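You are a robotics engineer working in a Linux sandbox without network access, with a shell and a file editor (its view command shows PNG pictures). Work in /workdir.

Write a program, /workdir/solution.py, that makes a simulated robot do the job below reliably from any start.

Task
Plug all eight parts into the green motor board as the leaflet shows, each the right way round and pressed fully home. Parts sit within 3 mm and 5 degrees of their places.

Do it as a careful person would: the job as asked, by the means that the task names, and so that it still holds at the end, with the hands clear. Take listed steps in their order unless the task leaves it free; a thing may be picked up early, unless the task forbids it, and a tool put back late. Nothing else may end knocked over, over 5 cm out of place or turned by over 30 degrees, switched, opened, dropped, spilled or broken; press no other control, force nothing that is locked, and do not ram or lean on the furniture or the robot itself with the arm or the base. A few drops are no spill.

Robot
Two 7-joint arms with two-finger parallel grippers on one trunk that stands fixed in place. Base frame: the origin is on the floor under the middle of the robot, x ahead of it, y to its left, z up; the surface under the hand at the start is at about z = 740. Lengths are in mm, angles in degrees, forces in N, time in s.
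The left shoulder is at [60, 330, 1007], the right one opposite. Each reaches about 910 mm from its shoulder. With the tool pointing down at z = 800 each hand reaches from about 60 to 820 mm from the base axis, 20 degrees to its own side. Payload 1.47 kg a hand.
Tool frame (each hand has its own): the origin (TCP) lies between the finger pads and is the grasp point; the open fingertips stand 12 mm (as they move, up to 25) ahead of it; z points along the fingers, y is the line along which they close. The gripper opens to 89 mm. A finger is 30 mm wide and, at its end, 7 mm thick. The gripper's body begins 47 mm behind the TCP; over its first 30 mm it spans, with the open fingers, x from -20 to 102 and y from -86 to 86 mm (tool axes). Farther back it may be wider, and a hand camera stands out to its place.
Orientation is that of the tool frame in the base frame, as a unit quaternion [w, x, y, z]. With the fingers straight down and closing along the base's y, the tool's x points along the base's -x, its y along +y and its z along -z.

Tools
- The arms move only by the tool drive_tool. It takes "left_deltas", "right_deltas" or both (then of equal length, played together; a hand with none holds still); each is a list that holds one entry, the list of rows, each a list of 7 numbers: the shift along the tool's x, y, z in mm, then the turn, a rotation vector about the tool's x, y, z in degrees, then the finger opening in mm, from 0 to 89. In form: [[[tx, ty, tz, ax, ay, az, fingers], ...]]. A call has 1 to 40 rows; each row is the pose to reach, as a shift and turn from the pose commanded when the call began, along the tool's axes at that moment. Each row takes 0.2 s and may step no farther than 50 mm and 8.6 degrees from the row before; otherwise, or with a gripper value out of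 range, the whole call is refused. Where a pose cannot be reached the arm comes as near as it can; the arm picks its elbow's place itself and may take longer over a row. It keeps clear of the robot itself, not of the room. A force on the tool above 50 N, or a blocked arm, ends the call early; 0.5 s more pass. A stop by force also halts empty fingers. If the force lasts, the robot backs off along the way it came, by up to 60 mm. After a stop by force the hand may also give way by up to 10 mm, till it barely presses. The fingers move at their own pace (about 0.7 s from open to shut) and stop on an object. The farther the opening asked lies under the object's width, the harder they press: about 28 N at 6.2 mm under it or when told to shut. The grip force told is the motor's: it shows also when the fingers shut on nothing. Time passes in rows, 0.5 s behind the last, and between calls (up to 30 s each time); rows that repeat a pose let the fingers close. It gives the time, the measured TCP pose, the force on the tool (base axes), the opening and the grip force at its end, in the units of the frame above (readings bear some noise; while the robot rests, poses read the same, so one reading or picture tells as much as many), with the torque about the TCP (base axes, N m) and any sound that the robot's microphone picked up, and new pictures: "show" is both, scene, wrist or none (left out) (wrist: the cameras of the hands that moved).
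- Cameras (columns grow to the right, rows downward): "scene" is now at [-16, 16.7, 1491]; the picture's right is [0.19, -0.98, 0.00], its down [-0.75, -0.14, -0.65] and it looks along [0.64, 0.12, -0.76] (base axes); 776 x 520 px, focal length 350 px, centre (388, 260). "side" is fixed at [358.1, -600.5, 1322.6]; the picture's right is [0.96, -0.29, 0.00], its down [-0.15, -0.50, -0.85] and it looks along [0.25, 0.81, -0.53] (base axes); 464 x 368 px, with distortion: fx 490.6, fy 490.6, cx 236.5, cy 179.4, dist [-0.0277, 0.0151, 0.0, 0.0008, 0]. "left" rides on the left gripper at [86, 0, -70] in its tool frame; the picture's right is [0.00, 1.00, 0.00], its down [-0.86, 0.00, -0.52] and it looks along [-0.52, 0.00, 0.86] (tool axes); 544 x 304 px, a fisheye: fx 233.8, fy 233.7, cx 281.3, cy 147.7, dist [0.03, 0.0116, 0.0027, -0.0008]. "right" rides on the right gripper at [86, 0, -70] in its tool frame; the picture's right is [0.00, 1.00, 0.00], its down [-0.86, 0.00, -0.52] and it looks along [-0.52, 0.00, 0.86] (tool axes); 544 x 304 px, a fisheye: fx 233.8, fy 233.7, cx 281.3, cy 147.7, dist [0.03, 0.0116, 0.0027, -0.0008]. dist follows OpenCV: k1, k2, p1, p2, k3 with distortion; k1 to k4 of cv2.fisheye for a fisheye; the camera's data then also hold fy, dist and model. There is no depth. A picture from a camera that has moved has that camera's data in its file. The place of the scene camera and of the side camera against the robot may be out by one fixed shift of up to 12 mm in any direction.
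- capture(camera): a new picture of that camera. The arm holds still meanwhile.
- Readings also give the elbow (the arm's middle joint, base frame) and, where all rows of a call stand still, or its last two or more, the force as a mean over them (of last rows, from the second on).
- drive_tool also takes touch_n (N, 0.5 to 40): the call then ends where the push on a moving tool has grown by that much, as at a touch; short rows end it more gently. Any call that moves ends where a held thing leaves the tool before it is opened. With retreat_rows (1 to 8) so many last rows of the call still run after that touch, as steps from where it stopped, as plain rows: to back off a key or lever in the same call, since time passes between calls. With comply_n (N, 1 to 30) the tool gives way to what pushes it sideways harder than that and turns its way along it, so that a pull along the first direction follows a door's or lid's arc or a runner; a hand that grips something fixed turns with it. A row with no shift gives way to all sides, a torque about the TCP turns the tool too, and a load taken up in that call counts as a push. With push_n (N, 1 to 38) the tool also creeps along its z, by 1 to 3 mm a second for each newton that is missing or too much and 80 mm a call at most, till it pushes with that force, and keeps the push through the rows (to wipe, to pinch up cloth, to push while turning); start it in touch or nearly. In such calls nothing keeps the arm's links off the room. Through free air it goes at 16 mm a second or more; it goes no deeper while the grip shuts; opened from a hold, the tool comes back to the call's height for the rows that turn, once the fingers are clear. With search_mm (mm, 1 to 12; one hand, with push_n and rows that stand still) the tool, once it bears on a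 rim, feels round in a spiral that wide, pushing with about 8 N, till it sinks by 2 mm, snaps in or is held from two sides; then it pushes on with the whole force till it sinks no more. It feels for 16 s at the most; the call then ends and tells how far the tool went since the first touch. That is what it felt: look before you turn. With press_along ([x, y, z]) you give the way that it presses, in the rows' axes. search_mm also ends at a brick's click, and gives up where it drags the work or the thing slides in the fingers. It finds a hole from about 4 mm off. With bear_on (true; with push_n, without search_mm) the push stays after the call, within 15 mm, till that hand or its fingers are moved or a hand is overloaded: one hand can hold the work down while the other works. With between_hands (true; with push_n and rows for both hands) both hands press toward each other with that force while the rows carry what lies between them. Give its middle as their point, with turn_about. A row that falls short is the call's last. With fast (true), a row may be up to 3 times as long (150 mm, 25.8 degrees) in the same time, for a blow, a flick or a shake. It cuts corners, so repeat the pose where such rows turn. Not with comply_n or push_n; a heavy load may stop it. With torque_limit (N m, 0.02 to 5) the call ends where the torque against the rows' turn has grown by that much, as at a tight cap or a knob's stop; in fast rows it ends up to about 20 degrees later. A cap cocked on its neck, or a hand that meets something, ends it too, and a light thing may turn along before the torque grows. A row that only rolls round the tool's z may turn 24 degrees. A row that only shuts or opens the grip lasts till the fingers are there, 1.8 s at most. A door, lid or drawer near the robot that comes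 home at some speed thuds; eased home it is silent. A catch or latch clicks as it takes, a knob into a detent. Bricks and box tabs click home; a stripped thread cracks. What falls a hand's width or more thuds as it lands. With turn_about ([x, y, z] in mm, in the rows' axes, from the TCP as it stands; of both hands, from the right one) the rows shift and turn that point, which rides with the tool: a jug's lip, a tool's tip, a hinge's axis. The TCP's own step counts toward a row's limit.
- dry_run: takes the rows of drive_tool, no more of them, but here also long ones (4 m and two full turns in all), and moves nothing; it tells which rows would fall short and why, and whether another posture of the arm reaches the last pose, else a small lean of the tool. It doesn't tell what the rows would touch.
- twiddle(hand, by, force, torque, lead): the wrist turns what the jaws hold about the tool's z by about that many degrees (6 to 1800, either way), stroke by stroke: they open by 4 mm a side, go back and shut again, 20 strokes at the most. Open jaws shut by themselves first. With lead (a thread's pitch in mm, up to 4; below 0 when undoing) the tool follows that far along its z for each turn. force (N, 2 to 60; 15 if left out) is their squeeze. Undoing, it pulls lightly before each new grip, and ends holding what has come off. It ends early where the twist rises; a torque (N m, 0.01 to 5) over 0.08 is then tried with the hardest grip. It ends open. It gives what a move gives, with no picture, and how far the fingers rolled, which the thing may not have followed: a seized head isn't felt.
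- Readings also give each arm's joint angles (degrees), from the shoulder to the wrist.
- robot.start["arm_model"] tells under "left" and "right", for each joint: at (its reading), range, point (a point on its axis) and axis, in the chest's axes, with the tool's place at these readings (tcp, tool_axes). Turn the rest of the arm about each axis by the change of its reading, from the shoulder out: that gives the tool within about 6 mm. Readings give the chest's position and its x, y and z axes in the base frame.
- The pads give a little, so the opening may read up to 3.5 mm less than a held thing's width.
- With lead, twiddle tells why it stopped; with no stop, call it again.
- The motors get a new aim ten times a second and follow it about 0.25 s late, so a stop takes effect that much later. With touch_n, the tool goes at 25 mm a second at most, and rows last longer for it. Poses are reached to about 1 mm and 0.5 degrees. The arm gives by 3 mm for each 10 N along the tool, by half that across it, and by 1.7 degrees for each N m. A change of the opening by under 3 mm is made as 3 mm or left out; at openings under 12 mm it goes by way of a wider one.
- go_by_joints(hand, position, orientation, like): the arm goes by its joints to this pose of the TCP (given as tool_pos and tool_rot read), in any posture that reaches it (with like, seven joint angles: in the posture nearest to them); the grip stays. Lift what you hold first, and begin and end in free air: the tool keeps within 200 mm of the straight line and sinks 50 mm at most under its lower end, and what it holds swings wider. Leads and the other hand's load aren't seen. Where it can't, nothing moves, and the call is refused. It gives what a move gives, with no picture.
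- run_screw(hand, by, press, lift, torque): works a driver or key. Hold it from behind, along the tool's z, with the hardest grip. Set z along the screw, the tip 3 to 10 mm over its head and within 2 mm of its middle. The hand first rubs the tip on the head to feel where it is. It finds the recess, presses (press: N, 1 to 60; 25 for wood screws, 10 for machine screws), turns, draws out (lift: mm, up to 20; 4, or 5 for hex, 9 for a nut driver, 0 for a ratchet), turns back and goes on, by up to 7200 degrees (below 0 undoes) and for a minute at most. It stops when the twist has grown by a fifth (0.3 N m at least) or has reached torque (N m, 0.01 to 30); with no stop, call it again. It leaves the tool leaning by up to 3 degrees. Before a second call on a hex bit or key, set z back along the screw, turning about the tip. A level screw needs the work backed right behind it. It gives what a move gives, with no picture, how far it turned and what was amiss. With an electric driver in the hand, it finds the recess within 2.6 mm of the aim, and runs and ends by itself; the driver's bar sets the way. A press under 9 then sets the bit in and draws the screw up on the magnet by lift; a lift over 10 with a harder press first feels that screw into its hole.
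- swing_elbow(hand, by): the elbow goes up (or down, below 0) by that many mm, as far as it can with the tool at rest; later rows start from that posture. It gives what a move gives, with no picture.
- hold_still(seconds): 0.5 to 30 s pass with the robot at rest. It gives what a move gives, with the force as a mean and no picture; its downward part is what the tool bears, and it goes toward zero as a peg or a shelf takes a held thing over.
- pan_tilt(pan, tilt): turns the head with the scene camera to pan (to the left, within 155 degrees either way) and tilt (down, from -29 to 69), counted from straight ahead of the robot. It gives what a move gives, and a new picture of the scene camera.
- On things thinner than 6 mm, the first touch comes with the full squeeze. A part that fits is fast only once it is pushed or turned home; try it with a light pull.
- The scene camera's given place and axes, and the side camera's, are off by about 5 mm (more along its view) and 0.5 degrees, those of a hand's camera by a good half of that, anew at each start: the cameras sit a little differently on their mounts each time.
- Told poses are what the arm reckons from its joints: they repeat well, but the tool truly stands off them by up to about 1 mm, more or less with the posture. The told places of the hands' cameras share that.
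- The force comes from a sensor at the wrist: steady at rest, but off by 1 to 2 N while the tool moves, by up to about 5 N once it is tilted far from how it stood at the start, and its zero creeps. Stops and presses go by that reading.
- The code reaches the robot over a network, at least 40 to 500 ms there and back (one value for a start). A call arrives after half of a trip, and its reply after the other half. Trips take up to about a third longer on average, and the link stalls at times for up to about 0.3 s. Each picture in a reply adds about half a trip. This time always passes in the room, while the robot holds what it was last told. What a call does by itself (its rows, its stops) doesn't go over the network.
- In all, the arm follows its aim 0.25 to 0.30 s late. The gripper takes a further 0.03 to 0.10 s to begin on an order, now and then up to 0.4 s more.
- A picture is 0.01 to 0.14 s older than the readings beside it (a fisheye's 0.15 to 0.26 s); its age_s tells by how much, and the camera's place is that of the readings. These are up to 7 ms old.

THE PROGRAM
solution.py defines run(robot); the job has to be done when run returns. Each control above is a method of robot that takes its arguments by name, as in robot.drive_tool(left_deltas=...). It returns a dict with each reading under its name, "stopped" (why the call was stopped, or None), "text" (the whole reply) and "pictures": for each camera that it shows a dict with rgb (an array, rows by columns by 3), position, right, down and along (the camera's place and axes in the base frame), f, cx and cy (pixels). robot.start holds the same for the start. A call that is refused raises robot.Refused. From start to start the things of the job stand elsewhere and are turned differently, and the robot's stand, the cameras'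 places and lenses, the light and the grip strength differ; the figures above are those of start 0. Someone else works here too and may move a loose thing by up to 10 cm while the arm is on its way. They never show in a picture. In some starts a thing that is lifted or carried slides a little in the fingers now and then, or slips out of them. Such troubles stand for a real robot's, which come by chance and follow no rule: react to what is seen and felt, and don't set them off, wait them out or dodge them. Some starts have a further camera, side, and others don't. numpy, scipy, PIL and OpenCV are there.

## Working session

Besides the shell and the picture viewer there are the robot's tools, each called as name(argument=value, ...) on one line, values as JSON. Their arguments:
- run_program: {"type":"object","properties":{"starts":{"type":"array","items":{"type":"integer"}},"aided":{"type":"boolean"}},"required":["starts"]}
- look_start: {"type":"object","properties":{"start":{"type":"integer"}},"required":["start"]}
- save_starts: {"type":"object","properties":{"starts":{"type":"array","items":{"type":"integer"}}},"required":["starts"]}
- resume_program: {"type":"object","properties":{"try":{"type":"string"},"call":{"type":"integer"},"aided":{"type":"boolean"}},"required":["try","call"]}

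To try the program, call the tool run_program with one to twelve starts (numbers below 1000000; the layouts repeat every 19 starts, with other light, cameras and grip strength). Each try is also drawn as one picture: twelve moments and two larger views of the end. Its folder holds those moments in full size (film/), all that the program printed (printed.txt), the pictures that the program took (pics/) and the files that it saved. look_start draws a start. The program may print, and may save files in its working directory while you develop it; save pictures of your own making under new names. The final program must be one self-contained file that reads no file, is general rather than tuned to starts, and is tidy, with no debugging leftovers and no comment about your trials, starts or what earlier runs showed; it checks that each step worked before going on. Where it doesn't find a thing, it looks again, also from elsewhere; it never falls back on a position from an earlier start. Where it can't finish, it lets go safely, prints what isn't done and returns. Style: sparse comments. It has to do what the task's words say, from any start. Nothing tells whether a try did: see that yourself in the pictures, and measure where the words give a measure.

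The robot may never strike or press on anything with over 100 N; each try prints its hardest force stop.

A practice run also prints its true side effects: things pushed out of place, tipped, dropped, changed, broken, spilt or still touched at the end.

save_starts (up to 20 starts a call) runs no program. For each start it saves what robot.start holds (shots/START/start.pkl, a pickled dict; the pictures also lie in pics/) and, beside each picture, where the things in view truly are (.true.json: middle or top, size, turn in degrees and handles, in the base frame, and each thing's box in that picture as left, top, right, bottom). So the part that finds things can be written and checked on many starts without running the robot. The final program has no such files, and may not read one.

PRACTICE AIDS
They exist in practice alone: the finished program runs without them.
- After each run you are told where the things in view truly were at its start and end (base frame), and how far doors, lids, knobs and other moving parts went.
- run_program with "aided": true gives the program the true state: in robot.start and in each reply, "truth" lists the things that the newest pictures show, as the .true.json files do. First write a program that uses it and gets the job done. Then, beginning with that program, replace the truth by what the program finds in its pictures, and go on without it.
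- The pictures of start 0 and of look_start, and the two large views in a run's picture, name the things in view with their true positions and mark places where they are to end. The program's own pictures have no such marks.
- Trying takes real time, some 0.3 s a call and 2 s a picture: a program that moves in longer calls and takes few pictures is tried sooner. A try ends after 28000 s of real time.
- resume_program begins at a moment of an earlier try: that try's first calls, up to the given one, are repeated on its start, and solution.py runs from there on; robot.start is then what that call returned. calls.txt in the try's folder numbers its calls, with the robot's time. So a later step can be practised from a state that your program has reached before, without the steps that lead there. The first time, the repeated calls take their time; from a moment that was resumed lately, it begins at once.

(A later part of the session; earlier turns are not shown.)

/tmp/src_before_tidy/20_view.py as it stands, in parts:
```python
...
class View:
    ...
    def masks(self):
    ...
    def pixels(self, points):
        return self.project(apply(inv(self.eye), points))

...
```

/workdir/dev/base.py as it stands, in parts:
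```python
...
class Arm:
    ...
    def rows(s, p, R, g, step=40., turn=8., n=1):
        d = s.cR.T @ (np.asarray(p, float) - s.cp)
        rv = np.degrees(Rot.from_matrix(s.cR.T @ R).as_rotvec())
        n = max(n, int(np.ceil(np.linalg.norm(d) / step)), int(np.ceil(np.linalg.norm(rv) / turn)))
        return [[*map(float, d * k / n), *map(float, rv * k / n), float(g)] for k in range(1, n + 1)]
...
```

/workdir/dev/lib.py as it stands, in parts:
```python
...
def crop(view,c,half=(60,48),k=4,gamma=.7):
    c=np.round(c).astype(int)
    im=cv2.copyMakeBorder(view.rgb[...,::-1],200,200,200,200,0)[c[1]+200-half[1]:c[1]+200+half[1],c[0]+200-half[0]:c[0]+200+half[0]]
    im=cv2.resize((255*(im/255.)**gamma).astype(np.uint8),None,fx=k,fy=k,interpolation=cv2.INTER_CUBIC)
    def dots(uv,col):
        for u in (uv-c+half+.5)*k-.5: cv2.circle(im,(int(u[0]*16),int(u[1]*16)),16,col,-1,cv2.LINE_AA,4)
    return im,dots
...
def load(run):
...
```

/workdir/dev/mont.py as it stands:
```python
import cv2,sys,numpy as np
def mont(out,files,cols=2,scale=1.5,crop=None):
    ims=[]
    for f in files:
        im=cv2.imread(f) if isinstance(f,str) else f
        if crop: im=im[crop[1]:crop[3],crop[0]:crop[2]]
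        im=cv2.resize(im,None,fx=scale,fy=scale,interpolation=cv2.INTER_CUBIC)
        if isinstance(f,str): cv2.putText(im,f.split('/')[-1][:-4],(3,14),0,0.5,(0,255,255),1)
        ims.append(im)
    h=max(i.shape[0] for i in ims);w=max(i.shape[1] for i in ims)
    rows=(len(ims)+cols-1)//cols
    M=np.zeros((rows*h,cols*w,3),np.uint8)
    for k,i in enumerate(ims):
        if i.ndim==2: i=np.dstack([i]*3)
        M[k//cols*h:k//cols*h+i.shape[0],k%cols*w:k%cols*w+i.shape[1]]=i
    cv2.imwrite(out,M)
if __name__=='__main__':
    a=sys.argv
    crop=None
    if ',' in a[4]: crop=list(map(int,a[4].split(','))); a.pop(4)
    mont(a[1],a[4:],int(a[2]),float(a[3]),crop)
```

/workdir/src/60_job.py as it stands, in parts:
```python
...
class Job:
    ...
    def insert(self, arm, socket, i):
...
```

run_program(starts=[65,69,70,71,72,73,74,75,76,77,86,87], aided=true)

```text
start 65: the program ran to its end; ended at 1193 s after 620 calls; force stops 0; side effects: none; picture: runs/033_start65/film.png
truly, at the start (base frame, mm): motor board middle [598.0, 235.0, 759.0], turned -33.0 degrees; processor module middle [547.0, 13.0, 762.0], turned -90.0 degrees; motor driver middle [653.0, 25.0, 763.0], turned -90.0 degrees; motor driver middle [653.0, -30.0, 763.0], turned -90.0 degrees; motor driver middle [653.0, -85.0, 763.0], turned -90.0 degrees; relay middle [600.0, 25.0, 767.0], turned -90.0 degrees; fuse middle [600.0, -30.0, 762.0], turned -90.0 degrees; terminal plug middle [601.0, -64.0, 759.0], turned -61.0 degrees; speed knob middle [551.0, -54.0, 760.0], turned -175.0 degrees; module board middle [595.0, -30.0, 749.0], turned -90.0 degrees
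truly, at the end (base frame, mm): motor board middle [597.0, 236.0, 759.0], turned -33.0 degrees; processor module middle [545.0, 241.0, 770.0], turned -33.0 degrees; motor driver middle [598.0, 266.0, 771.0], turned -33.0 degrees; motor driver middle [562.0, 289.0, 771.0], turned -33.0 degrees; motor driver middle [633.0, 242.0, 771.0], turned -33.0 degrees; relay middle [619.0, 193.0, 775.0], turned -33.0 degrees; fuse middle [645.0, 176.0, 770.0], turned -33.0 degrees; terminal plug middle [666.0, 221.0, 771.0], turned 146.0 degrees; speed knob middle [589.0, 213.0, 775.0], turned -156.0 degrees
Trying again: the processor module slipped out.
seat processor module False 27
seat speed knob False 17
All eight parts are home.
filled 8 calls 620 pics 115 cpu 163

start 69: the program ran to its end; ended at 1143 s after 605 calls; force stops 0; side effects: none; picture: runs/033_start69/film.png
truly, at the start (base frame, mm): motor board middle [636.0, 172.0, 759.0], turned 100.0 degrees; processor module middle [544.0, -42.0, 762.0], turned -87.0 degrees; motor driver middle [650.0, -37.0, 763.0], turned -176.0 degrees; motor driver middle [652.0, -78.0, 763.0], turned -87.0 degrees; motor driver middle [655.0, -133.0, 763.0], turned -87.0 degrees; relay middle [596.0, -26.0, 767.0], turned -87.0 degrees; fuse middle [604.0, -108.0, 754.0], turned -49.0 degrees; terminal plug middle [602.0, -136.0, 762.0], turned -87.0 degrees; speed knob middle [554.0, -111.0, 760.0], turned 174.0 degrees; module board middle [594.0, -82.0, 749.0], turned -87.0 degrees; controller leaflet middle [847.0, 176.0, 873.0], turned -85.0 degrees
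truly, at the end (base frame, mm): motor board middle [636.0, 171.0, 759.0], turned 100.0 degrees; processor module middle [668.0, 130.0, 770.0], turned 100.0 degrees; motor driver middle [607.0, 193.0, 771.0], turned 100.0 degrees; motor driver middle [614.0, 151.0, 771.0], turned 100.0 degrees; motor driver middle [622.0, 110.0, 771.0], turned 100.0 degrees; relay middle [653.0, 217.0, 775.0], turned -80.0 degrees; fuse middle [648.0, 247.0, 770.0], turned 99.0 degrees; terminal plug middle [601.0, 232.0, 771.0], turned -81.0 degrees; speed knob middle [659.0, 181.0, 775.0], turned 153.0 degrees
seat relay False 26
seat speed knob False 16
All eight parts are home.
filled 8 calls 605 pics 105 cpu 140

start 70: the program ran to its end; ended at 1208 s after 562 calls; force stops 1, the hardest at 50 N; side effects: none; picture: runs/033_start70/film.png
truly, at the start (base frame, mm): motor board middle [603.0, 148.0, 759.0], turned -19.0 degrees; processor module middle [549.0, -25.0, 762.0], turned 41.0 degrees; motor driver middle [653.0, -28.0, 763.0], turned -95.0 degrees; motor driver middle [648.0, -83.0, 763.0], turned -95.0 degrees; motor driver middle [643.0, -137.0, 763.0], turned -95.0 degrees; relay middle [600.0, -23.0, 767.0], turned -95.0 degrees; fuse middle [567.0, -76.0, 754.0], turned 19.0 degrees; terminal plug middle [590.0, -133.0, 762.0], turned -95.0 degrees; speed knob middle [539.0, -115.0, 760.0], turned -95.0 degrees; module board middle [590.0, -77.0, 749.0], turned -95.0 degrees
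truly, at the end (base frame, mm): motor board middle [603.0, 148.0, 759.0], turned -19.0 degrees; processor module middle [551.0, 140.0, 770.0], turned -19.0 degrees; motor driver middle [596.0, 177.0, 771.0], turned -19.0 degrees; motor driver middle [556.0, 191.0, 771.0], turned -19.0 degrees; motor driver middle [636.0, 163.0, 771.0], turned -19.0 degrees; relay middle [635.0, 111.0, 775.0], turned -19.0 degrees; fuse middle [664.0, 101.0, 770.0], turned 161.0 degrees; terminal plug middle [674.0, 150.0, 771.0], turned -19.0 degrees; speed knob middle [601.0, 123.0, 775.0], turned -75.0 degrees
seat relay False 25
seat speed knob False 15
All eight parts are home.
filled 8 calls 562 pics 103 cpu 143

start 71: the program ran to its end; ended at 1265 s after 679 calls; force stops 0; side effects: none; picture: runs/033_start71/film.png
truly, at the start (base frame, mm): motor board middle [613.0, 69.0, 759.0], turned 115.0 degrees; processor module middle [541.0, -142.0, 762.0], turned -89.0 degrees; motor driver middle [647.0, -129.0, 763.0], turned -89.0 degrees; motor driver middle [648.0, -184.0, 763.0], turned -89.0 degrees; motor driver middle [648.0, -239.0, 763.0], turned -89.0 degrees; relay middle [594.0, -129.0, 767.0], turned -89.0 degrees; fuse middle [586.0, -166.0, 754.0], turned 164.0 degrees; terminal plug middle [595.0, -239.0, 762.0], turned -89.0 degrees; speed knob middle [542.0, -227.0, 760.0], turned -89.0 degrees; module board middle [590.0, -184.0, 749.0], turned -89.0 degrees
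truly, at the end (base frame, mm): motor board middle [613.0, 70.0, 759.0], turned 115.0 degrees; processor module middle [654.0, 38.0, 770.0], turned 115.0 degrees; motor driver middle [579.0, 82.0, 771.0], turned 115.0 degrees; motor driver middle [615.0, 7.0, 771.0], turned 115.0 degrees; motor driver middle [597.0, 44.0, 771.0], turned 115.0 degrees; relay middle [616.0, 118.0, 775.0], turned -65.0 degrees; fuse middle [603.0, 146.0, 770.0], turned 115.0 degrees; terminal plug middle [562.0, 119.0, 771.0], turned -64.0 degrees; speed knob middle [632.0, 85.0, 775.0], turned 3.0 degrees; module board middle [590.0, -184.0, 749.0], turned -90.0 degrees
seat processor module False 25
seat motor driver False 25
seat motor driver False 25
seat motor driver False 24
seat motor driver False 26
seat motor driver False 24
Trying again: the motor driver does not go into its socket.
seat relay False 25
seat speed knob False 16
All eight parts are home.
filled 8 calls 679 pics 115 cpu 148

start 72: the program ran to its end; ended at 1251 s after 671 calls; force stops 0; side effects: none; picture: runs/033_start72/film.png
truly, at the start (base frame, mm): motor board middle [554.0, 210.0, 759.0], turned 101.0 degrees; processor module middle [537.0, -40.0, 762.0], turned -87.0 degrees; motor driver middle [643.0, -22.0, 763.0], turned -87.0 degrees; motor driver middle [645.0, -77.0, 763.0], turned -87.0 degrees; motor driver middle [648.0, -132.0, 763.0], turned -87.0 degrees; relay middle [604.0, -20.0, 761.0], turned 86.0 degrees; fuse middle [593.0, -79.0, 762.0], turned -87.0 degrees; terminal plug middle [572.0, -115.0, 759.0], turned -173.0 degrees; speed knob middle [542.0, -124.0, 760.0], turned -87.0 degrees; module board middle [588.0, -80.0, 749.0], turned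 -87.0 degrees; controller leaflet middle [850.0, 228.0, 873.0], turned -81.0 degrees
truly, at the end (base frame, mm): motor board middle [554.0, 210.0, 759.0], turned 101.0 degrees; processor module middle [587.0, 169.0, 770.0], turned 101.0 degrees; motor driver middle [525.0, 231.0, 771.0], turned 101.0 degrees; motor driver middle [533.0, 189.0, 771.0], turned 101.0 degrees; motor driver middle [541.0, 148.0, 771.0], turned 101.0 degrees; relay middle [569.0, 256.0, 775.0], turned 101.0 degrees; fuse middle [563.0, 286.0, 770.0], turned -79.0 degrees; terminal plug middle [517.0, 270.0, 771.0], turned -79.0 degrees; speed knob middle [577.0, 221.0, 775.0], turned -111.0 degrees
seat processor module False 26
seat terminal plug False 26
seat terminal plug False 26
seat terminal plug False 25
Trying again: the terminal plug does not go into its socket.
All eight parts are home.
filled 8 calls 671 pics 121 cpu 136

start 73: the program ran to its end; ended at 1096 s after 594 calls; force stops 0; side effects: none; picture: runs/033_start73/film.png
truly, at the start (base frame, mm): motor board middle [634.0, 175.0, 759.0], turned -26.0 degrees; processor module middle [547.0, -37.0, 762.0], turned -90.0 degrees; motor driver middle [653.0, -25.0, 763.0], turned -90.0 degrees; motor driver middle [653.0, -80.0, 763.0], turned -90.0 degrees; motor driver middle [653.0, -135.0, 763.0], turned -90.0 degrees; relay middle [600.0, -25.0, 767.0], turned -90.0 degrees; fuse middle [629.0, -82.0, 754.0], turned 0.0 degrees; terminal plug middle [584.0, -135.0, 759.0], turned -11.0 degrees; speed knob middle [543.0, -94.0, 760.0], turned -136.0 degrees; module board middle [595.0, -80.0, 749.0], turned -90.0 degrees
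truly, at the end (base frame, mm): motor board middle [634.0, 175.0, 759.0], turned -26.0 degrees; processor module middle [582.0, 174.0, 770.0], turned -26.0 degrees; motor driver middle [631.0, 205.0, 771.0], turned -26.0 degrees; motor driver middle [593.0, 223.0, 771.0], turned -26.0 degrees; motor driver middle [669.0, 186.0, 771.0], turned -26.0 degrees; relay middle [662.0, 135.0, 775.0], turned -26.0 degrees; fuse middle [690.0, 122.0, 770.0], turned -26.0 degrees; terminal plug middle [705.0, 169.0, 771.0], turned 155.0 degrees; speed knob middle [629.0, 151.0, 775.0], turned -126.0 degrees
seat processor module False 26
seat relay False 26
seat speed knob False 17
All eight parts are home.
filled 8 calls 594 pics 104 cpu 140

start 74: the program ran to its end; ended at 974 s after 541 calls; force stops 0; side effects: none; picture: runs/033_start74/film.png
truly, at the start (base frame, mm): motor board middle [543.0, 213.0, 759.0], turned -15.0 degrees; processor module middle [547.0, -37.0, 762.0], turned -90.0 degrees; motor driver middle [653.0, -25.0, 763.0], turned -90.0 degrees; motor driver middle [653.0, -80.0, 763.0], turned -90.0 degrees; motor driver middle [653.0, -135.0, 763.0], turned -90.0 degrees; relay middle [600.0, -25.0, 767.0], turned -90.0 degrees; fuse middle [600.0, -80.0, 762.0], turned -90.0 degrees; terminal plug middle [600.0, -135.0, 762.0], turned -90.0 degrees; speed knob middle [542.0, -107.0, 760.0], turned 17.0 degrees; module board middle [595.0, -80.0, 749.0], turned -90.0 degrees
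truly, at the end (base frame, mm): motor board middle [543.0, 213.0, 759.0], turned -15.0 degrees; processor module middle [492.0, 202.0, 770.0], turned -15.0 degrees; motor driver middle [574.0, 230.0, 771.0], turned -15.0 degrees; motor driver middle [534.0, 241.0, 771.0], turned -15.0 degrees; motor driver middle [493.0, 252.0, 771.0], turned -15.0 degrees; relay middle [577.0, 179.0, 775.0], turned -15.0 degrees; fuse middle [607.0, 171.0, 770.0], turned -15.0 degrees; terminal plug middle [613.0, 220.0, 771.0], turned -15.0 degrees; speed knob middle [542.0, 188.0, 775.0], turned 36.0 degrees
seat motor driver False 41
seat relay False 25
seat speed knob False 16
All eight parts are home.
filled 8 calls 541 pics 93 cpu 123

start 75: the program ran to its end; ended at 1208 s after 646 calls; force stops 0; side effects: none; picture: runs/033_start75/film.png
truly, at the start (base frame, mm): motor board middle [696.0, 197.0, 759.0], turned -55.0 degrees; processor module middle [643.0, -63.0, 762.0], turned 145.0 degrees; motor driver middle [756.0, -28.0, 763.0], turned -94.0 degrees; motor driver middle [752.0, -83.0, 763.0], turned -94.0 degrees; motor driver middle [748.0, -138.0, 763.0], turned -94.0 degrees; relay middle [703.0, -24.0, 767.0], turned -94.0 degrees; fuse middle [699.0, -79.0, 762.0], turned -94.0 degrees; terminal plug middle [695.0, -134.0, 762.0], turned -94.0 degrees; speed knob middle [643.0, -117.0, 760.0], turned -94.0 degrees; module board middle [694.0, -79.0, 749.0], turned -94.0 degrees
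truly, at the end (base frame, mm): motor board middle [696.0, 197.0, 759.0], turned -55.0 degrees; processor module middle [649.0, 221.0, 770.0], turned -55.0 degrees; motor driver middle [731.0, 190.0, 771.0], turned -55.0 degrees; motor driver middle [707.0, 224.0, 771.0], turned -55.0 degrees; motor driver middle [682.0, 258.0, 771.0], turned -55.0 degrees; relay middle [700.0, 149.0, 775.0], turned -55.0 degrees; fuse middle [718.0, 123.0, 770.0], turned -54.0 degrees; terminal plug middle [754.0, 157.0, 771.0], turned -55.0 degrees; speed knob middle [679.0, 178.0, 775.0], turned -103.0 degrees
seat processor module False 26
seat speed knob False 17
All eight parts are home.
filled 8 calls 646 pics 113 cpu 158

start 76: the program ran to its end; ended at 1264 s after 621 calls; force stops 0; side effects: none; picture: runs/033_start76/film.png
truly, at the start (base frame, mm): motor board middle [634.0, 141.0, 759.0], turned -137.0 degrees; processor module middle [547.0, -37.0, 762.0], turned -90.0 degrees; motor driver middle [653.0, -25.0, 763.0], turned -90.0 degrees; motor driver middle [653.0, -80.0, 763.0], turned -90.0 degrees; motor driver middle [653.0, -135.0, 763.0], turned -90.0 degrees; relay middle [585.0, -45.0, 761.0], turned 102.0 degrees; fuse middle [622.0, -31.0, 754.0], turned 21.0 degrees; terminal plug middle [600.0, -135.0, 762.0], turned -90.0 degrees; speed knob middle [547.0, -122.0, 760.0], turned -90.0 degrees; module board middle [595.0, -80.0, 749.0], turned -90.0 degrees
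truly, at the end (base frame, mm): motor board middle [634.0, 141.0, 759.0], turned -137.0 degrees; processor module middle [652.0, 190.0, 770.0], turned -137.0 degrees; motor driver middle [694.0, 162.0, 771.0], turned -137.0 degrees; motor driver middle [663.0, 134.0, 771.0], turned -137.0 degrees; motor driver middle [632.0, 105.0, 771.0], turned -137.0 degrees; relay middle [587.0, 130.0, 775.0], turned 43.0 degrees; fuse middle [564.0, 109.0, 770.0], turned 43.0 degrees; terminal plug middle [602.0, 78.0, 771.0], turned -137.0 degrees; speed knob middle [613.0, 155.0, 775.0], turned -35.0 degrees
seat processor module False 25
seat relay False 26
seat speed knob False 17
All eight parts are home.
filled 8 calls 621 pics 109 cpu 153

start 77: the program ran to its end; ended at 1204 s after 621 calls; force stops 1, the hardest at 50 N; side effects: none; picture: runs/033_start77/film.png
truly, at the start (base frame, mm): motor board middle [593.0, 179.0, 759.0], turned 94.0 degrees; processor module middle [553.0, -66.0, 762.0], turned 171.0 degrees; motor driver middle [653.0, -25.0, 763.0], turned -90.0 degrees; motor driver middle [653.0, -80.0, 763.0], turned -90.0 degrees; motor driver middle [653.0, -135.0, 763.0], turned -90.0 degrees; relay middle [600.0, -25.0, 767.0], turned -90.0 degrees; fuse middle [600.0, -80.0, 762.0], turned -90.0 degrees; terminal plug middle [578.0, -109.0, 759.0], turned -11.0 degrees; speed knob middle [547.0, -122.0, 760.0], turned -90.0 degrees; module board middle [595.0, -80.0, 749.0], turned -90.0 degrees
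truly, at the end (base frame, mm): motor board middle [593.0, 179.0, 759.0], turned 94.0 degrees; processor module middle [620.0, 134.0, 770.0], turned 94.0 degrees; motor driver middle [567.0, 203.0, 771.0], turned 94.0 degrees; motor driver middle [569.0, 161.0, 771.0], turned 94.0 degrees; motor driver middle [572.0, 119.0, 771.0], turned 94.0 degrees; relay middle [614.0, 222.0, 775.0], turned -86.0 degrees; fuse middle [612.0, 253.0, 770.0], turned -87.0 degrees; terminal plug middle [564.0, 243.0, 771.0], turned 94.0 degrees; speed knob middle [617.0, 186.0, 775.0], turned -116.0 degrees
seat relay False 25
Trying again: the terminal plug slipped out.
seat speed knob False 16
All eight parts are home.
filled 8 calls 621 pics 113 cpu 143

start 86: the program ran to its end; ended at 1529 s after 678 calls; force stops 0; side effects: none; picture: runs/033_start86/film.png
truly, at the start (base frame, mm): motor board middle [722.0, 233.0, 759.0], turned 15.0 degrees; processor module middle [647.0, 13.0, 762.0], turned -90.0 degrees; motor driver middle [645.0, -80.0, 763.0], turned -63.0 degrees; motor driver middle [753.0, -30.0, 763.0], turned -90.0 degrees; motor driver middle [753.0, -85.0, 763.0], turned -90.0 degrees; relay middle [700.0, 25.0, 767.0], turned -90.0 degrees; fuse middle [718.0, -49.0, 754.0], turned -68.0 degrees; terminal plug middle [700.0, -85.0, 762.0], turned -90.0 degrees; speed knob middle [657.0, -35.0, 760.0], turned 173.0 degrees
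truly, at the end (base frame, mm): motor board middle [722.0, 233.0, 759.0], turned 15.0 degrees; processor module middle [683.0, 198.0, 770.0], turned 15.0 degrees; motor driver middle [740.0, 264.0, 771.0], turned 15.0 degrees; motor driver middle [659.0, 243.0, 771.0], turned 15.0 degrees; motor driver middle [700.0, 254.0, 771.0], turned 15.0 degrees; relay middle [768.0, 221.0, 775.0], turned -165.0 degrees; fuse middle [798.0, 229.0, 770.0], turned -165.0 degrees; terminal plug middle [779.0, 275.0, 771.0], turned -165.0 degrees; speed knob middle [734.0, 212.0, 775.0], turned -151.0 degrees
seat processor module False 26
All eight parts are home.
filled 8 calls 678 pics 118 cpu 156

start 87: the program ran to its end; ended at 1848 s after 909 calls; force stops 0; side effects: none; picture: runs/033_start87/film.png
truly, at the start (base frame, mm): motor board middle [654.0, 178.0, 759.0], turned -114.0 degrees; processor module middle [647.0, -87.0, 762.0], turned -90.0 degrees; motor driver middle [753.0, -75.0, 763.0], turned -90.0 degrees; motor driver middle [753.0, -130.0, 763.0], turned -90.0 degrees; motor driver middle [753.0, -185.0, 763.0], turned -90.0 degrees; relay middle [711.0, -84.0, 761.0], turned 104.0 degrees; fuse middle [700.0, -130.0, 762.0], turned -90.0 degrees; terminal plug middle [700.0, -185.0, 762.0], turned -90.0 degrees; speed knob middle [663.0, -136.0, 760.0], turned 83.0 degrees
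truly, at the end (base frame, mm): motor board middle [654.0, 178.0, 759.0], turned -114.0 degrees; processor module middle [651.0, 231.0, 770.0], turned -114.0 degrees; motor driver middle [683.0, 183.0, 771.0], turned -114.0 degrees; motor driver middle [666.0, 144.0, 771.0], turned -114.0 degrees; motor driver middle [700.0, 221.0, 771.0], turned -114.0 degrees; relay middle [615.0, 150.0, 775.0], turned 66.0 degrees; fuse middle [602.0, 122.0, 770.0], turned 66.0 degrees; terminal plug middle [650.0, 108.0, 771.0], turned -114.0 degrees; speed knob middle [629.0, 183.0, 775.0], turned 163.0 degrees
Trying again: the motor driver slipped out.
Trying again: the motor driver slipped out.
Trying again: the motor driver slipped out.
Trying again: the motor driver slipped out.
Trying again: the left hand was held up.
seat motor driver False 26
press motor driver False 3.50 2.08 46
seat motor driver False 42
seat relay False 27
Trying again: the fuse slipped out.
seat speed knob False 16
All eight parts are home.
filled 8 calls 909 pics 179 cpu 257
```

```bash
cd /workdir; cat dev/ctx.py; python3 dev/ctx.py 033_start71 'does not go into' 95 22 | grep -v '  bear' | cut -c1-190
```

```text
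import sys,re
run,pat=sys.argv[1:3]; b,a=map(int,(sys.argv[3:]+['6','1'])[:2]) if len(sys.argv)>3 else (6,1)
L=[x.rstrip()[:140] for x in open(f'/workdir/runs/{run}/notes.txt') if '  bear ' not in x and 'SOUND heard: snap' not in x]
keep=sorted({j for i,x in enumerate(L) if re.search(pat,x) for j in range(max(0,i-b),min(len(L),i+a+1))})
for k,j in enumerate(keep): print(('--\n' if k and keep[k-1]!=j-1 else '')+L[j])
 30  11 examine left processor module ([ 541.  -136.9  763.5] 0.20 0.92)
 30  11 plans ((1.19 left insert) (0.47 left set_down) (1.25 right insert) (0.47 right set_down))
 32  12 pick [ 0.3  1.1 -1.1 -0.9 -0.7  0.1] 0.84 0.82
 36  12 grasp 23.80 24.10 None [-0.3 -0.4 -0.5 -0.1 -0.3  0.1]
 37  13     true-in-hand [ 0.6  0.  -0.4] tilt 0 1
 37  13 hold [ 0.3 -0. ] 0.77 199 free [ 0.3  0.1  0.  -1.  -0.5  0.1] 0.82 24.10
 38  13 lift [ 0.1 -0.1 -0.7]
 42  14     true-in-hand [ 0.4  0.2 -1.1] tilt 2 1
 42  14 hold [ 0.  -0.1] 0.68 175 free [-0.   0.   0.  -0.8 -0.1  0.1] 0.70 24.10
 44  15     true-in-hand [-0.2 -0.  -1.3] tilt 1 0
 44  15 hold [-0.1 -0. ] 0.67 171 free [ 0.   0.1 -0.  -0.9 -1.5  0.2] 0.71 24.10
 47  15 touch [ 0.  -0.   1.2]
 55  15 seat processor module False 25
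 60  16     true-in-hand [ 0.4  0.3 -1.3] tilt 1 0
 60  16 hold [-0.1 -0. ] 0.67 171 free [-0.   0.   0.  -0.8 -1.1  0.2] 0.74 24.10
 60  16 foot [-0.7  0.2 -3.1]
 80  16 STOP stopped in row 2 (left hand): the arm was blocked; the commanded pose is now the measured one
 80  16 press processor module True 4.00 0.82 3
 81  16 STOP stopped in row 1 (left hand): the held thing left the tool; the commanded pose is now the measured one
 90  19 misfit processor module [ 0.2  0.1  0.  -0.3  1.   0.1] 1.16
 90  19 >>> 1: the processor module is home.
 91  19 jump left [370. 470. 940.] [-61. -29.  34. 144.  18.  62. -40.]
100  23 examine right motor driver ([ 646.6 -183.4  764.8] 0.15 0.70)
100  23 plans ((0.49 left insert) (0.61 left set_down) (1.32 right insert) (1.06 right set_down))
100  23 plans ((-inf left insert) (-inf left set_down) (1.34 right insert) (1.07 right set_down))
100  23 plans ((1.16 left insert) (0.80 left set_down) (1.30 right insert) (1.06 right set_down))
103  24 pick [ 0.2 -0.1 -0.3 -0.3  0.1  1.7] 0.67 0.49
107  24 grasp 29.90 30.10 None [ 0.3 -0.3  0.3  0.1 -0.  -0.2]
108  25     true-in-hand [-0.4 -0.3 -0.8] tilt 0 0
108  25 hold [-0.6  0. ] 0.76 139 free [-0.4 -0.   0.   0.8  2.2 -0. ] 0.77 30.10
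109  25 lift [ 0.   0.4 -0.3]
113  26     true-in-hand [ 0.5 -0.2 -1.1] tilt 0 0
113  26 hold [ 0.1 -0. ] 0.78 142 free [ 0.1 -0.1 -0.   0.9  6.   0.1] 0.80 30.10
115  27     true-in-hand [-0.   0.2 -1. ] tilt 0 0
115  27 hold [0. 0.] 0.74 136 free [ 0.1 -0.  -0.   0.6  6.3  0.1] 0.73 30.10
117  27 touch [-0.1 -0.   1.3]
124  27 seat motor driver False 25
129  28     true-in-hand [-0.2 -0.3 -0.4] tilt 0 0
129  28 hold [ 0.3 -0.1] 0.68 124 free [-0.2 -0.1  0.   1.   0.1  0. ] 0.70 30.10
129  28 foot [-0.3  0.  -3.1]
149  28 press motor driver True 2.90 -0.51 45
163  31 misfit motor driver [-0.3 -0.   0.8 -1.4  4.6 -0.1] 0.79
163  31 >>> 2: the motor driver is home.
163  31 plans ((-inf left insert) (-inf left set_down) (1.32 right insert) (1.07 right set_down))
163  31 plans ((1.19 left insert) (0.80 left set_down) (1.29 right insert) (1.06 right set_down))
169  34 examine right motor driver ([ 647.3 -238.3  765.1] 0.24 0.74)
169  34 plans ((1.32 right insert) (1.07 right set_down))
172  35 pick [-0.2  0.9 -0.6  0.2  0.2 -0.2] 0.75 0.46
176  35 grasp 29.90 30.10 None [-0.1 -0.   0.8  0.2  0.1 -0.4]
177  36     true-in-hand [ 1.6  0.1 -0.8] tilt 0 0
177  36 hold [ 0.4 -0. ] 0.77 142 free [ 0.7 -0.1 -0.   2.7  7.7  0. ] 0.74 30.10
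178  36 lift [ 0.2 -0.1 -0.2]
182  37     true-in-hand [ 1.2 -0.3 -1.1] tilt 1 1
182  37 hold [-0.1 -0.1] 0.75 138 free [ 0.3 -0.2 -0.   1.3  6.5 -0. ] 0.78 30.10
184  38     true-in-hand [ 0.8 -0.6 -1. ] tilt 1 0
184  38 hold [-0.  -0.2] 0.73 135 free [ 0.3 -0.2 -0.   1.3  7.6 -0. ] 0.71 30.10
188  38 touch [ 1.   0.7 -1.9]
190  39     true-in-hand [-1.5  0.2  1.6] tilt 1 1
190  39 hold [0.4 0.2] 0.63 116 free [ 0.2  0.   0.   1.5  8.2 -0.2] 0.59 30.10
193  39 touch [-0.9 -0.8 -2.5]
195  40     true-in-hand [-5.1  0.2  5.5] tilt 1 0
195  40 hold [0.8 0.3] 0.48 88 free [-0.3  0.3  0.   5.4  3.6  0.1] 0.55 30.10
198  40 touch [-0.6  0.1 -2.3]
200  41     true-in-hand [-9.1 -0.2  8.9] tilt 1 0
200  41 hold [0.5 0.2] 0.52 88 free [ 0.5  0.3 -0.  -0.8  3.9  0. ] 0.47 30.10
202  41 touch [ 0.2 -0.5  1.3]
208  41 seat motor driver False 25
212  42     true-in-hand [-9.  -0.3  8.9] tilt 1 0
212  42 hold [0.3 0.2] 0.36 60 free [1.1 0.  0.  2.5 7.2 0. ] 0.32 30.10
212  42 foot [-0.6  0.5  0.6]
213  42 lift [ 0.2  0.  -0.2]
215  43     true-in-hand [-7.9 -0.3  9. ] tilt 1 0
215  43 hold [0.3 0.2] 0.39 66 free [ 0.3  0.3 -0.  -1.2  2.9 -0. ] 0.42 30.10
218  43 touch [ 1.1 -0.5  0.6]
225  43 seat motor driver False 24
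229  44     true-in-hand [-8.4 -0.4  8.7] tilt 1 0
229  44 hold [0.6 0.4] 0.42 71 free [-0.3  0.5 -0.  -1.7  0.8  0. ] 0.42 30.10
229  44 foot [ 0.2 -0.3  0.6]
230  44 lift [ 0.2  0.2 -0.4]
232  45     true-in-hand [-7.8 -0.2  8.1] tilt 1 0
232  45 hold [0.6 0.3] 0.42 71 free [-0.3  0.5  0.  -1.9  0.9  0. ] 0.41 30.10
234  45 touch [-1.  -0.1  1.2]
240  45 seat motor driver False 26
245  46     true-in-hand [-8.3 -0.4  8.7] tilt 1 0
245  46 hold [-0.4  0.3] 0.37 62 free [ 0.   0.4  0.  -1.1  2.9  0. ] 0.40 30.10
245  46 foot [-1.7  0.7  0.1]
246  46 lift [-0.1  0.  -0.3]
248  47     true-in-hand [-8.2 -0.2  8.3] tilt 1 0
248  47 hold [0.7 0.3] 0.38 64 free [-0.2  0.4  0.  -1.1  2.2 -0.1] 0.40 30.10
251  47 touch [-0.6  0.4  1.1]
259  47 seat motor driver False 24
264  48     true-in-hand [-8.4 -0.1  8.2] tilt 1 0
264  48 hold [-0.2  0.3] 0.40 67 free [-0.1  0.4 -0.  -1.1  2.7  0. ] 0.43 29.70
264  48 foot [-1.8  1.1 -0.4]
265  48 lift [ 0.1 -0.3 -0.5]
266  48 >>> Trying again: the motor driver does not go into its socket.
267  48 lift [ 0.  -0.3 -0.2]
275  48 jump right [ 370. -470.  940.] [-140.   44.  125.  142.  -37.   72.    8.]
282  51 examine left motor driver ([458.8  43.5 753.5] 0.26 0.71)
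282  51 plans ((1.19 left insert) (0.80 left set_down) (1.29 right insert) (1.06 right set_down))
282  51 plans ((2.08 left insert) (1.04 left set_down) (2.13 right insert) (1.06 right set_down))
284  52 pick [ 0.3 -0.1  0.1  0.1 -0.2 -0.2] 0.93 0.44
287  52 grasp 12.90 12.90 None [-0.4 -0.2 -0.4 -0.3 -0.3  0.1]
288  53     true-in-hand [-0.4  0.7 -0.8] tilt 0 1
288  53 hold [-0.1 -0.3] 0.68 74 free [-0.1 -0.2 -0.  -1.   1.2  0. ] 0.73 12.90
289  53 lift [ 0.2 -0.4  0. ]
292  54     true-in-hand [ 0.5  0.6 -0.3] tilt 1 0
292  54 hold [-0.5  0.1] 0.73 80 free [ 0.3  0.1  0.  -0.8 -0.6 -0. ] 0.79 12.90
294  55     true-in-hand [-0.2  0.1  0.1] tilt 1 1
294  55 hold [-0.4  0.1] 0.61 67 free [ 0.2  0.1  0.  -0.9 -0.3 -0. ] 0.75 12.90
297  55 touch [ 0.4 -0.5  1.6]
312  55 seat motor driver True 41
331  55 press motor driver True -0.30 -0.44 36
345  58 misfit motor driver [-0.2  0.1 -0.1  0.2 -0.   0.1] 0.71
345  58 >>> 3: the motor driver is home.
345  58 plans ((1.18 left insert) (0.80 left set_down) (1.32 right insert) (1.06 right set_down))
352  61 examine right motor driver ([ 645.8 -128.4  764.1] 0.14 0.72)
352  61 plans ((1.32 right insert) (1.06 right set_down))
```

```bash
cd /workdir; python3 dev/ctx.py 033_start72 'does not go into' 75 24 | grep -v '  bear' | cut -c1-190
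```

```text
331  58 jump right [ 370. -470.  940.] [-67. -30.  39. 144.  21.  63. -42.]
333  59     true-in-hand [-1.  -1.2  1. ] tilt 44 43
333  59 hold [-0.1 -0. ] 0.86 133 free [-0.2 -0.   0.  -0.3 -1.9  0. ] 0.90 22.10
335  60     true-in-hand [-0.8  1.5  0. ] tilt 1 0
335  60 hold [0.1 0.1] 0.75 117 free [-0.   0.4  0.  -3.2  0.4  0.1] 0.78 22.10
337  61     true-in-hand [-1.   0.9  0.7] tilt 2 0
337  61 hold [0.2 0.1] 0.68 106 free [-0.1  0.1  0.  -1.6  0.3  0. ] 0.70 22.10
339  61 touch [-0.   0.3  0.9]
345  61 seat relay True 24
360  61 press relay True 0.60 0.04 38
372  64 misfit relay [ 0.   0.2 -0.3  0.6  0.1 -0.2] 1.28
372  64 >>> 5: the relay is home.
372  64 plans ((1.76 left insert) (-0.20 left set_down) (-inf right insert) (-0.20 right set_down))
378  67 examine left fuse ([593.6 -78.4 765.9] 0.12 1.02)
378  67 plans ((1.70 left insert) (-0.20 left set_down))
380  68 pick [-0.   0.2 -0.2  0.1  0.1 -0.5] 0.81 0.82
384  68 grasp 18.40 18.80 None [ 0.1  0.6 -0.3  0.   0.1  0.4]
385  69     true-in-hand [ 0.8  1.3 -0. ] tilt 0 0
385  69 hold [ 0. -0.] 0.54 53 free [ 0.3 -0.2  0.   3.4 -3.9 -0. ] 0.59 18.80
386  69 lift [ 0.   0.  -0.5]
389  70     true-in-hand [1.4 0.2 0.2] tilt 0 0
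389  70 hold [-0.5  0.1] 0.90 89 free [ 0.3  0.1  0.   0.7 -1.4  0. ] 0.93 18.80
391  71     true-in-hand [1.5 0.4 0.7] tilt 1 1
391  71 hold [-0.1 -0. ] 0.77 76 free [ 0.1 -0.   0.   0.5 -0.8  0. ] 0.77 18.80
393  71 touch [-0.2 -0.   0.7]
400  71 seat fuse True 25
418  71 press fuse True 0.60 -0.13 39
430  74 misfit fuse [-0.3  0.1 -0.8  1.6  2.4 -0.4] 1.16
430  74 >>> 6: the fuse is home.
430  74 plans ((-inf left insert) (-0.20 left set_down) (0.16 left pass_over) (-inf right insert) (-0.20 right set_down) (0.35 right pass_ov
437  77 examine right terminal plug ([ 575.3 -114.   759.2] 90.15 0.78)
437  77 plans ((-inf right insert) (-0.20 right set_down) (1.29 right pass_over))
439  78 pick [ 0.4 -0.3  0.  -0.3  0.5 -0.4] 0.96 0.40
442  78 grasp 21.80 22.10 None [-0.  -0.6 -0.3  0.3 -0.1 -0. ]
443  79     true-in-hand [-6.6  0.2 -0.7] tilt 90 90
443  79 hold [-0.4 -0. ] 0.66 74 free [-0.7  0.1  0.  -3.6 -1.4 -0. ] 0.63 22.10
444  79 lift [ 0.1  0.2 -0.7]
450  80     true-in-hand [-6.6 -1.   0.3] tilt 135 45
450  80 hold [ 0.  -0.2] 0.83 93 free [ 0.1 -0.4  0.   3.8  0.8  0. ] 0.90 22.10
456  83 pass [-0.2 -1.7  0.9  0.   4.3  0.5] 0.96 308
459  83 grasp 21.80 22.10 None [-0.1 -0.4 -0.2 -0.1 -0.2  0. ]
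465  84     true-in-hand [ 1.4  1.  -5.8] tilt 135 49
465  84 hold [0.2 0. ] 0.95 106 free [ 0.   0.2  0.  -3.2 -2.4  0.2] 0.90 22.10
467  85     true-in-hand [ 1.2  0.6 -5.9] tilt 175 1
467  85 hold [-0.   0.1] 0.90 101 free [-0.2  0.1  0.   0.3 -2.3  0.1] 0.90 22.10
469  86     true-in-hand [ 1.8  0.4 -6.4] tilt 176 1
469  86 hold [-0.1  0.1] 0.87 97 free [-0.1  0.1  0.   1.1 -1.7  0.1] 0.85 22.10
473  86 touch [-0.  -0.  -3.6]
475  87     true-in-hand [-2.1  0.4 -2. ] tilt 176 1
475  87 hold [-0.4  0.5] 0.61 54 free [-0.5  0.2  0.   4.6 -8.4 -0.1] 0.66 22.10
479  87 touch [-0.1 -0.1 -1.1]
484  87 seat terminal plug False 26
487  88     true-in-hand [-2.7  1.1 -2.7] tilt 179 1
487  88 hold [0.2 0.6] 0.79 69 free [-0.1 -0.5  0.   0.4  0.3  0. ] 0.78 22.10
487  88 foot [ 1.5  2.  -1.5]
488  88 lift [ 0.1  0.  -0.2]
490  89     true-in-hand [-2.7  0.2 -2.9] tilt 179 0
490  89 hold [0.1 0.6] 0.66 57 free [-0.1  0.6  0.   0.5  0.4  0.1] 0.66 22.10
492  89 touch [-1.1 -0.2 -2.1]
494  90     true-in-hand [-5.1 -0.   1. ] tilt 179 0
494  90 hold [-0.2  0.3] 0.65 56 free [-0.9  0.1  0.   2.6 -4.4 -0. ] 0.66 22.10
497  90 touch [-1.4 -0.4  0.5]
501  90 seat terminal plug False 26
505  91     true-in-hand [-5.7  0.3  0.1] tilt 179 0
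505  91 hold [0.2 0.3] 0.59 51 free [0.3 0.1 0.  1.7 2.4 0. ] 0.62 22.10
505  91 foot [-0.5  1.4  0.3]
506  91 lift [-0.1  0.  -0.4]
508  92     true-in-hand [-5.2 -0.6  0.2] tilt 179 0
508  92 hold [0.  0.4] 0.52 45 free [ 0.4  0.2 -0.   1.4  2.9  0.1] 0.64 22.10
510  92 touch [ 0.8 -0.1  0.8]
515  92 seat terminal plug False 25
518  93     true-in-hand [-5.  -0.1 -0.3] tilt 179 1
518  93 hold [0.1 0.4] 0.51 44 free [ 0.1  0.4  0.  -0.1  1.3  0.2] 0.57 22.10
518  93 foot [2.3 2.2 0.6]
519  93 lift [ 0.2 -0.1 -0.4]
519  93 >>> Trying again: the terminal plug does not go into its socket.
520  93 lift [-0.3  0.2  0.5]
533  96 examine left terminal plug ([411.3 136.8 748.1] 179.77 0.97)
533  96 plans ((-inf left insert) (-0.20 left set_down) (1.03 left pass_over) (-inf right insert) (-0.20 right set_down) (1.62 right pass_ov
534  96 jump left [370. 470. 940.] [ 22. -32. -42. 144. -23.  63.  -5.]
541  99 examine right terminal plug ([410.  136.9 748.9] 179.73 0.91)
541  99 plans ((-inf right insert) (-0.20 right set_down) (1.62 right pass_over))
543 100 pick [ 0.4  0.3  0.  -0.1  0.1  0.7] 0.99 0.70
546 100 grasp 14.80 14.80 None [-0.6  0.2  0.2  0.4 -0.1 -0.1]
547 101     true-in-hand [-0.7  1.1  0.7] tilt 180 180
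547 101 hold [ 0.  -0.4] 0.84 69 free [-0.2 -0.4  0.   0.9 -1.5  0.1] 0.83 14.80
548 101 lift [-0.3  0.   0.5]
556 102     true-in-hand [-1.3  0.1 -0.8] tilt 90 90
556 102 hold [0.5 0. ] 0.93 75 free [-0.2  0.2  0.  -0.1  1.4  0. ] 0.88 14.80
562 105 pass [-2.4 -0.5  0.   2.2  0.5  0. ] 0.91 261
566 105 grasp 21.80 22.10 None [-0.3 -0.7 -0.1 -0.4  0.1  0.2]
572 105 jump right [ 370. -470.  940.] [-78. -36.  48. 143.  29.  66. -49.]
574 106     true-in-hand [0.6 1.2 0.3] tilt 90 92
574 106 hold [ 0.2 -0.1] 0.93 104 free [ 0.   0.1  0.  -2.9 -1.7  0.1] 0.88 22.10
576 107     true-in-hand [ 1.9  1.  -0.5] tilt 2 0
576 107 hold [-0.   0.2] 0.89 100 free [-0.1  0.3  0.  -1.7 -2.1  0. ] 0.90 22.10
578 108     true-in-hand [ 2.4  0.9 -0.4] tilt 3 0
578 108 hold [0.  0.2] 0.76 85 free [-0.1  0.3  0.  -1.9 -2.1 -0. ] 0.76 22.10
582 108 touch [ 0.6 -0.   1. ]
588 108 seat terminal plug True 26
```

```bash
cd /workdir; cat dev/show.py; export OMP_NUM_THREADS=1 OPENBLAS_NUM_THREADS=1; cat > /tmp/t.py <<'E'
import sys; sys.path.insert(0,'/workdir/dev')
from lib import *
l=load('033_start72'); rows=[]
for n in (75,76,77,78,79,80,81,82):
    v=l[n]; t=[t for t in v.truth if t['name']=='terminal plug'][0]
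    im,dots=crop(v,v.pixels(np.array(t['centre'],float)),(40,32),4)
    m=np.zeros_like(v.rgb); m[v.masks['green']]=(0,200,0); m[v.masks['pin']]=(255,255,0); m[v.masks['grey']&~v.masks['pin']]=(90,90,90)
    class V: rgb=m
    rows.append(np.vstack([im,crop(V,v.pixels(np.array(t['centre'],float)),(40,32),4)[0]]))
cv2.imwrite('/tmp/a.png',np.vstack([np.hstack(rows[:4]),np.hstack(rows[4:])]))
E
python3 /tmp/t.py
```

```text
from lib import *
ims=[]
for a in sys.argv[1:]:
    run,n,name=a.split(','); n=int(n); kind=[k for k in KINDS if name in k.name][0]
    l=load(run); vs=[l[k] for k in (n-2,n-1,n) if not l[k].far and l[k].side==l[n].side]; sc=scene_of(l,n)
    A=np.zeros((3,3)); b=np.zeros(3)
    for v in vs:
        P=np.eye(3)-np.outer(v.eye[:3,2],v.eye[:3,2]); A+=P; b+=P@v.eye[:3,3]
    pt=np.linalg.solve(A,b)
    t=min([t for v in vs for t in v.truth if t['name']==kind.name],key=lambda t:norm(t['centre']-pt)); print(t,pt)
    sc.loose=[t for t in sc.loose if norm((t.middle-pt)[:2])>70]
    print('seeds',[b.round() for e in sc.evidence(vs) for b in e.blobs(kind) if norm(b-pt)<70])
    sc.update(vs,pt,kind); th=sc.closest(kind,np.array(t["centre"]),99); print(th and (th.middle,th.trust,angle(th.pose[:3,2],Z)))
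    row=[]
    for v in (vs*2)[:3]:
        c=v.pixels(np.array(t['centre'])); im,dots=crop(v,c,(50,50),2); row.append(im)
        if th: dots(v.pixels(apply(th.pose,edge_marks(kind.shape,v,th.pose,1.5)[0])),(0,0,255))
        keep=v.rgb; m=np.zeros_like(keep)
        for k,col in (('black',(0,0,90)),('grey',(150,150,150)),('purple',(160,0,200)),('yellow',(255,255,0)),('foam',(255,150,150)),('blue',(0,80,255)),('orange',(255,120,0)),('red',(255,0,0)),('green',(0,255,0)),('board',(0,110,0)),('pin',(255,255,200))): m[v.masks[k]]=col
        v.rgb=m; row.append(crop(v,c,(50,50),2)[0]); v.rgb=keep
    ims.append(np.hstack(row))
cv2.imwrite('v/a.png',np.vstack(ims))
```

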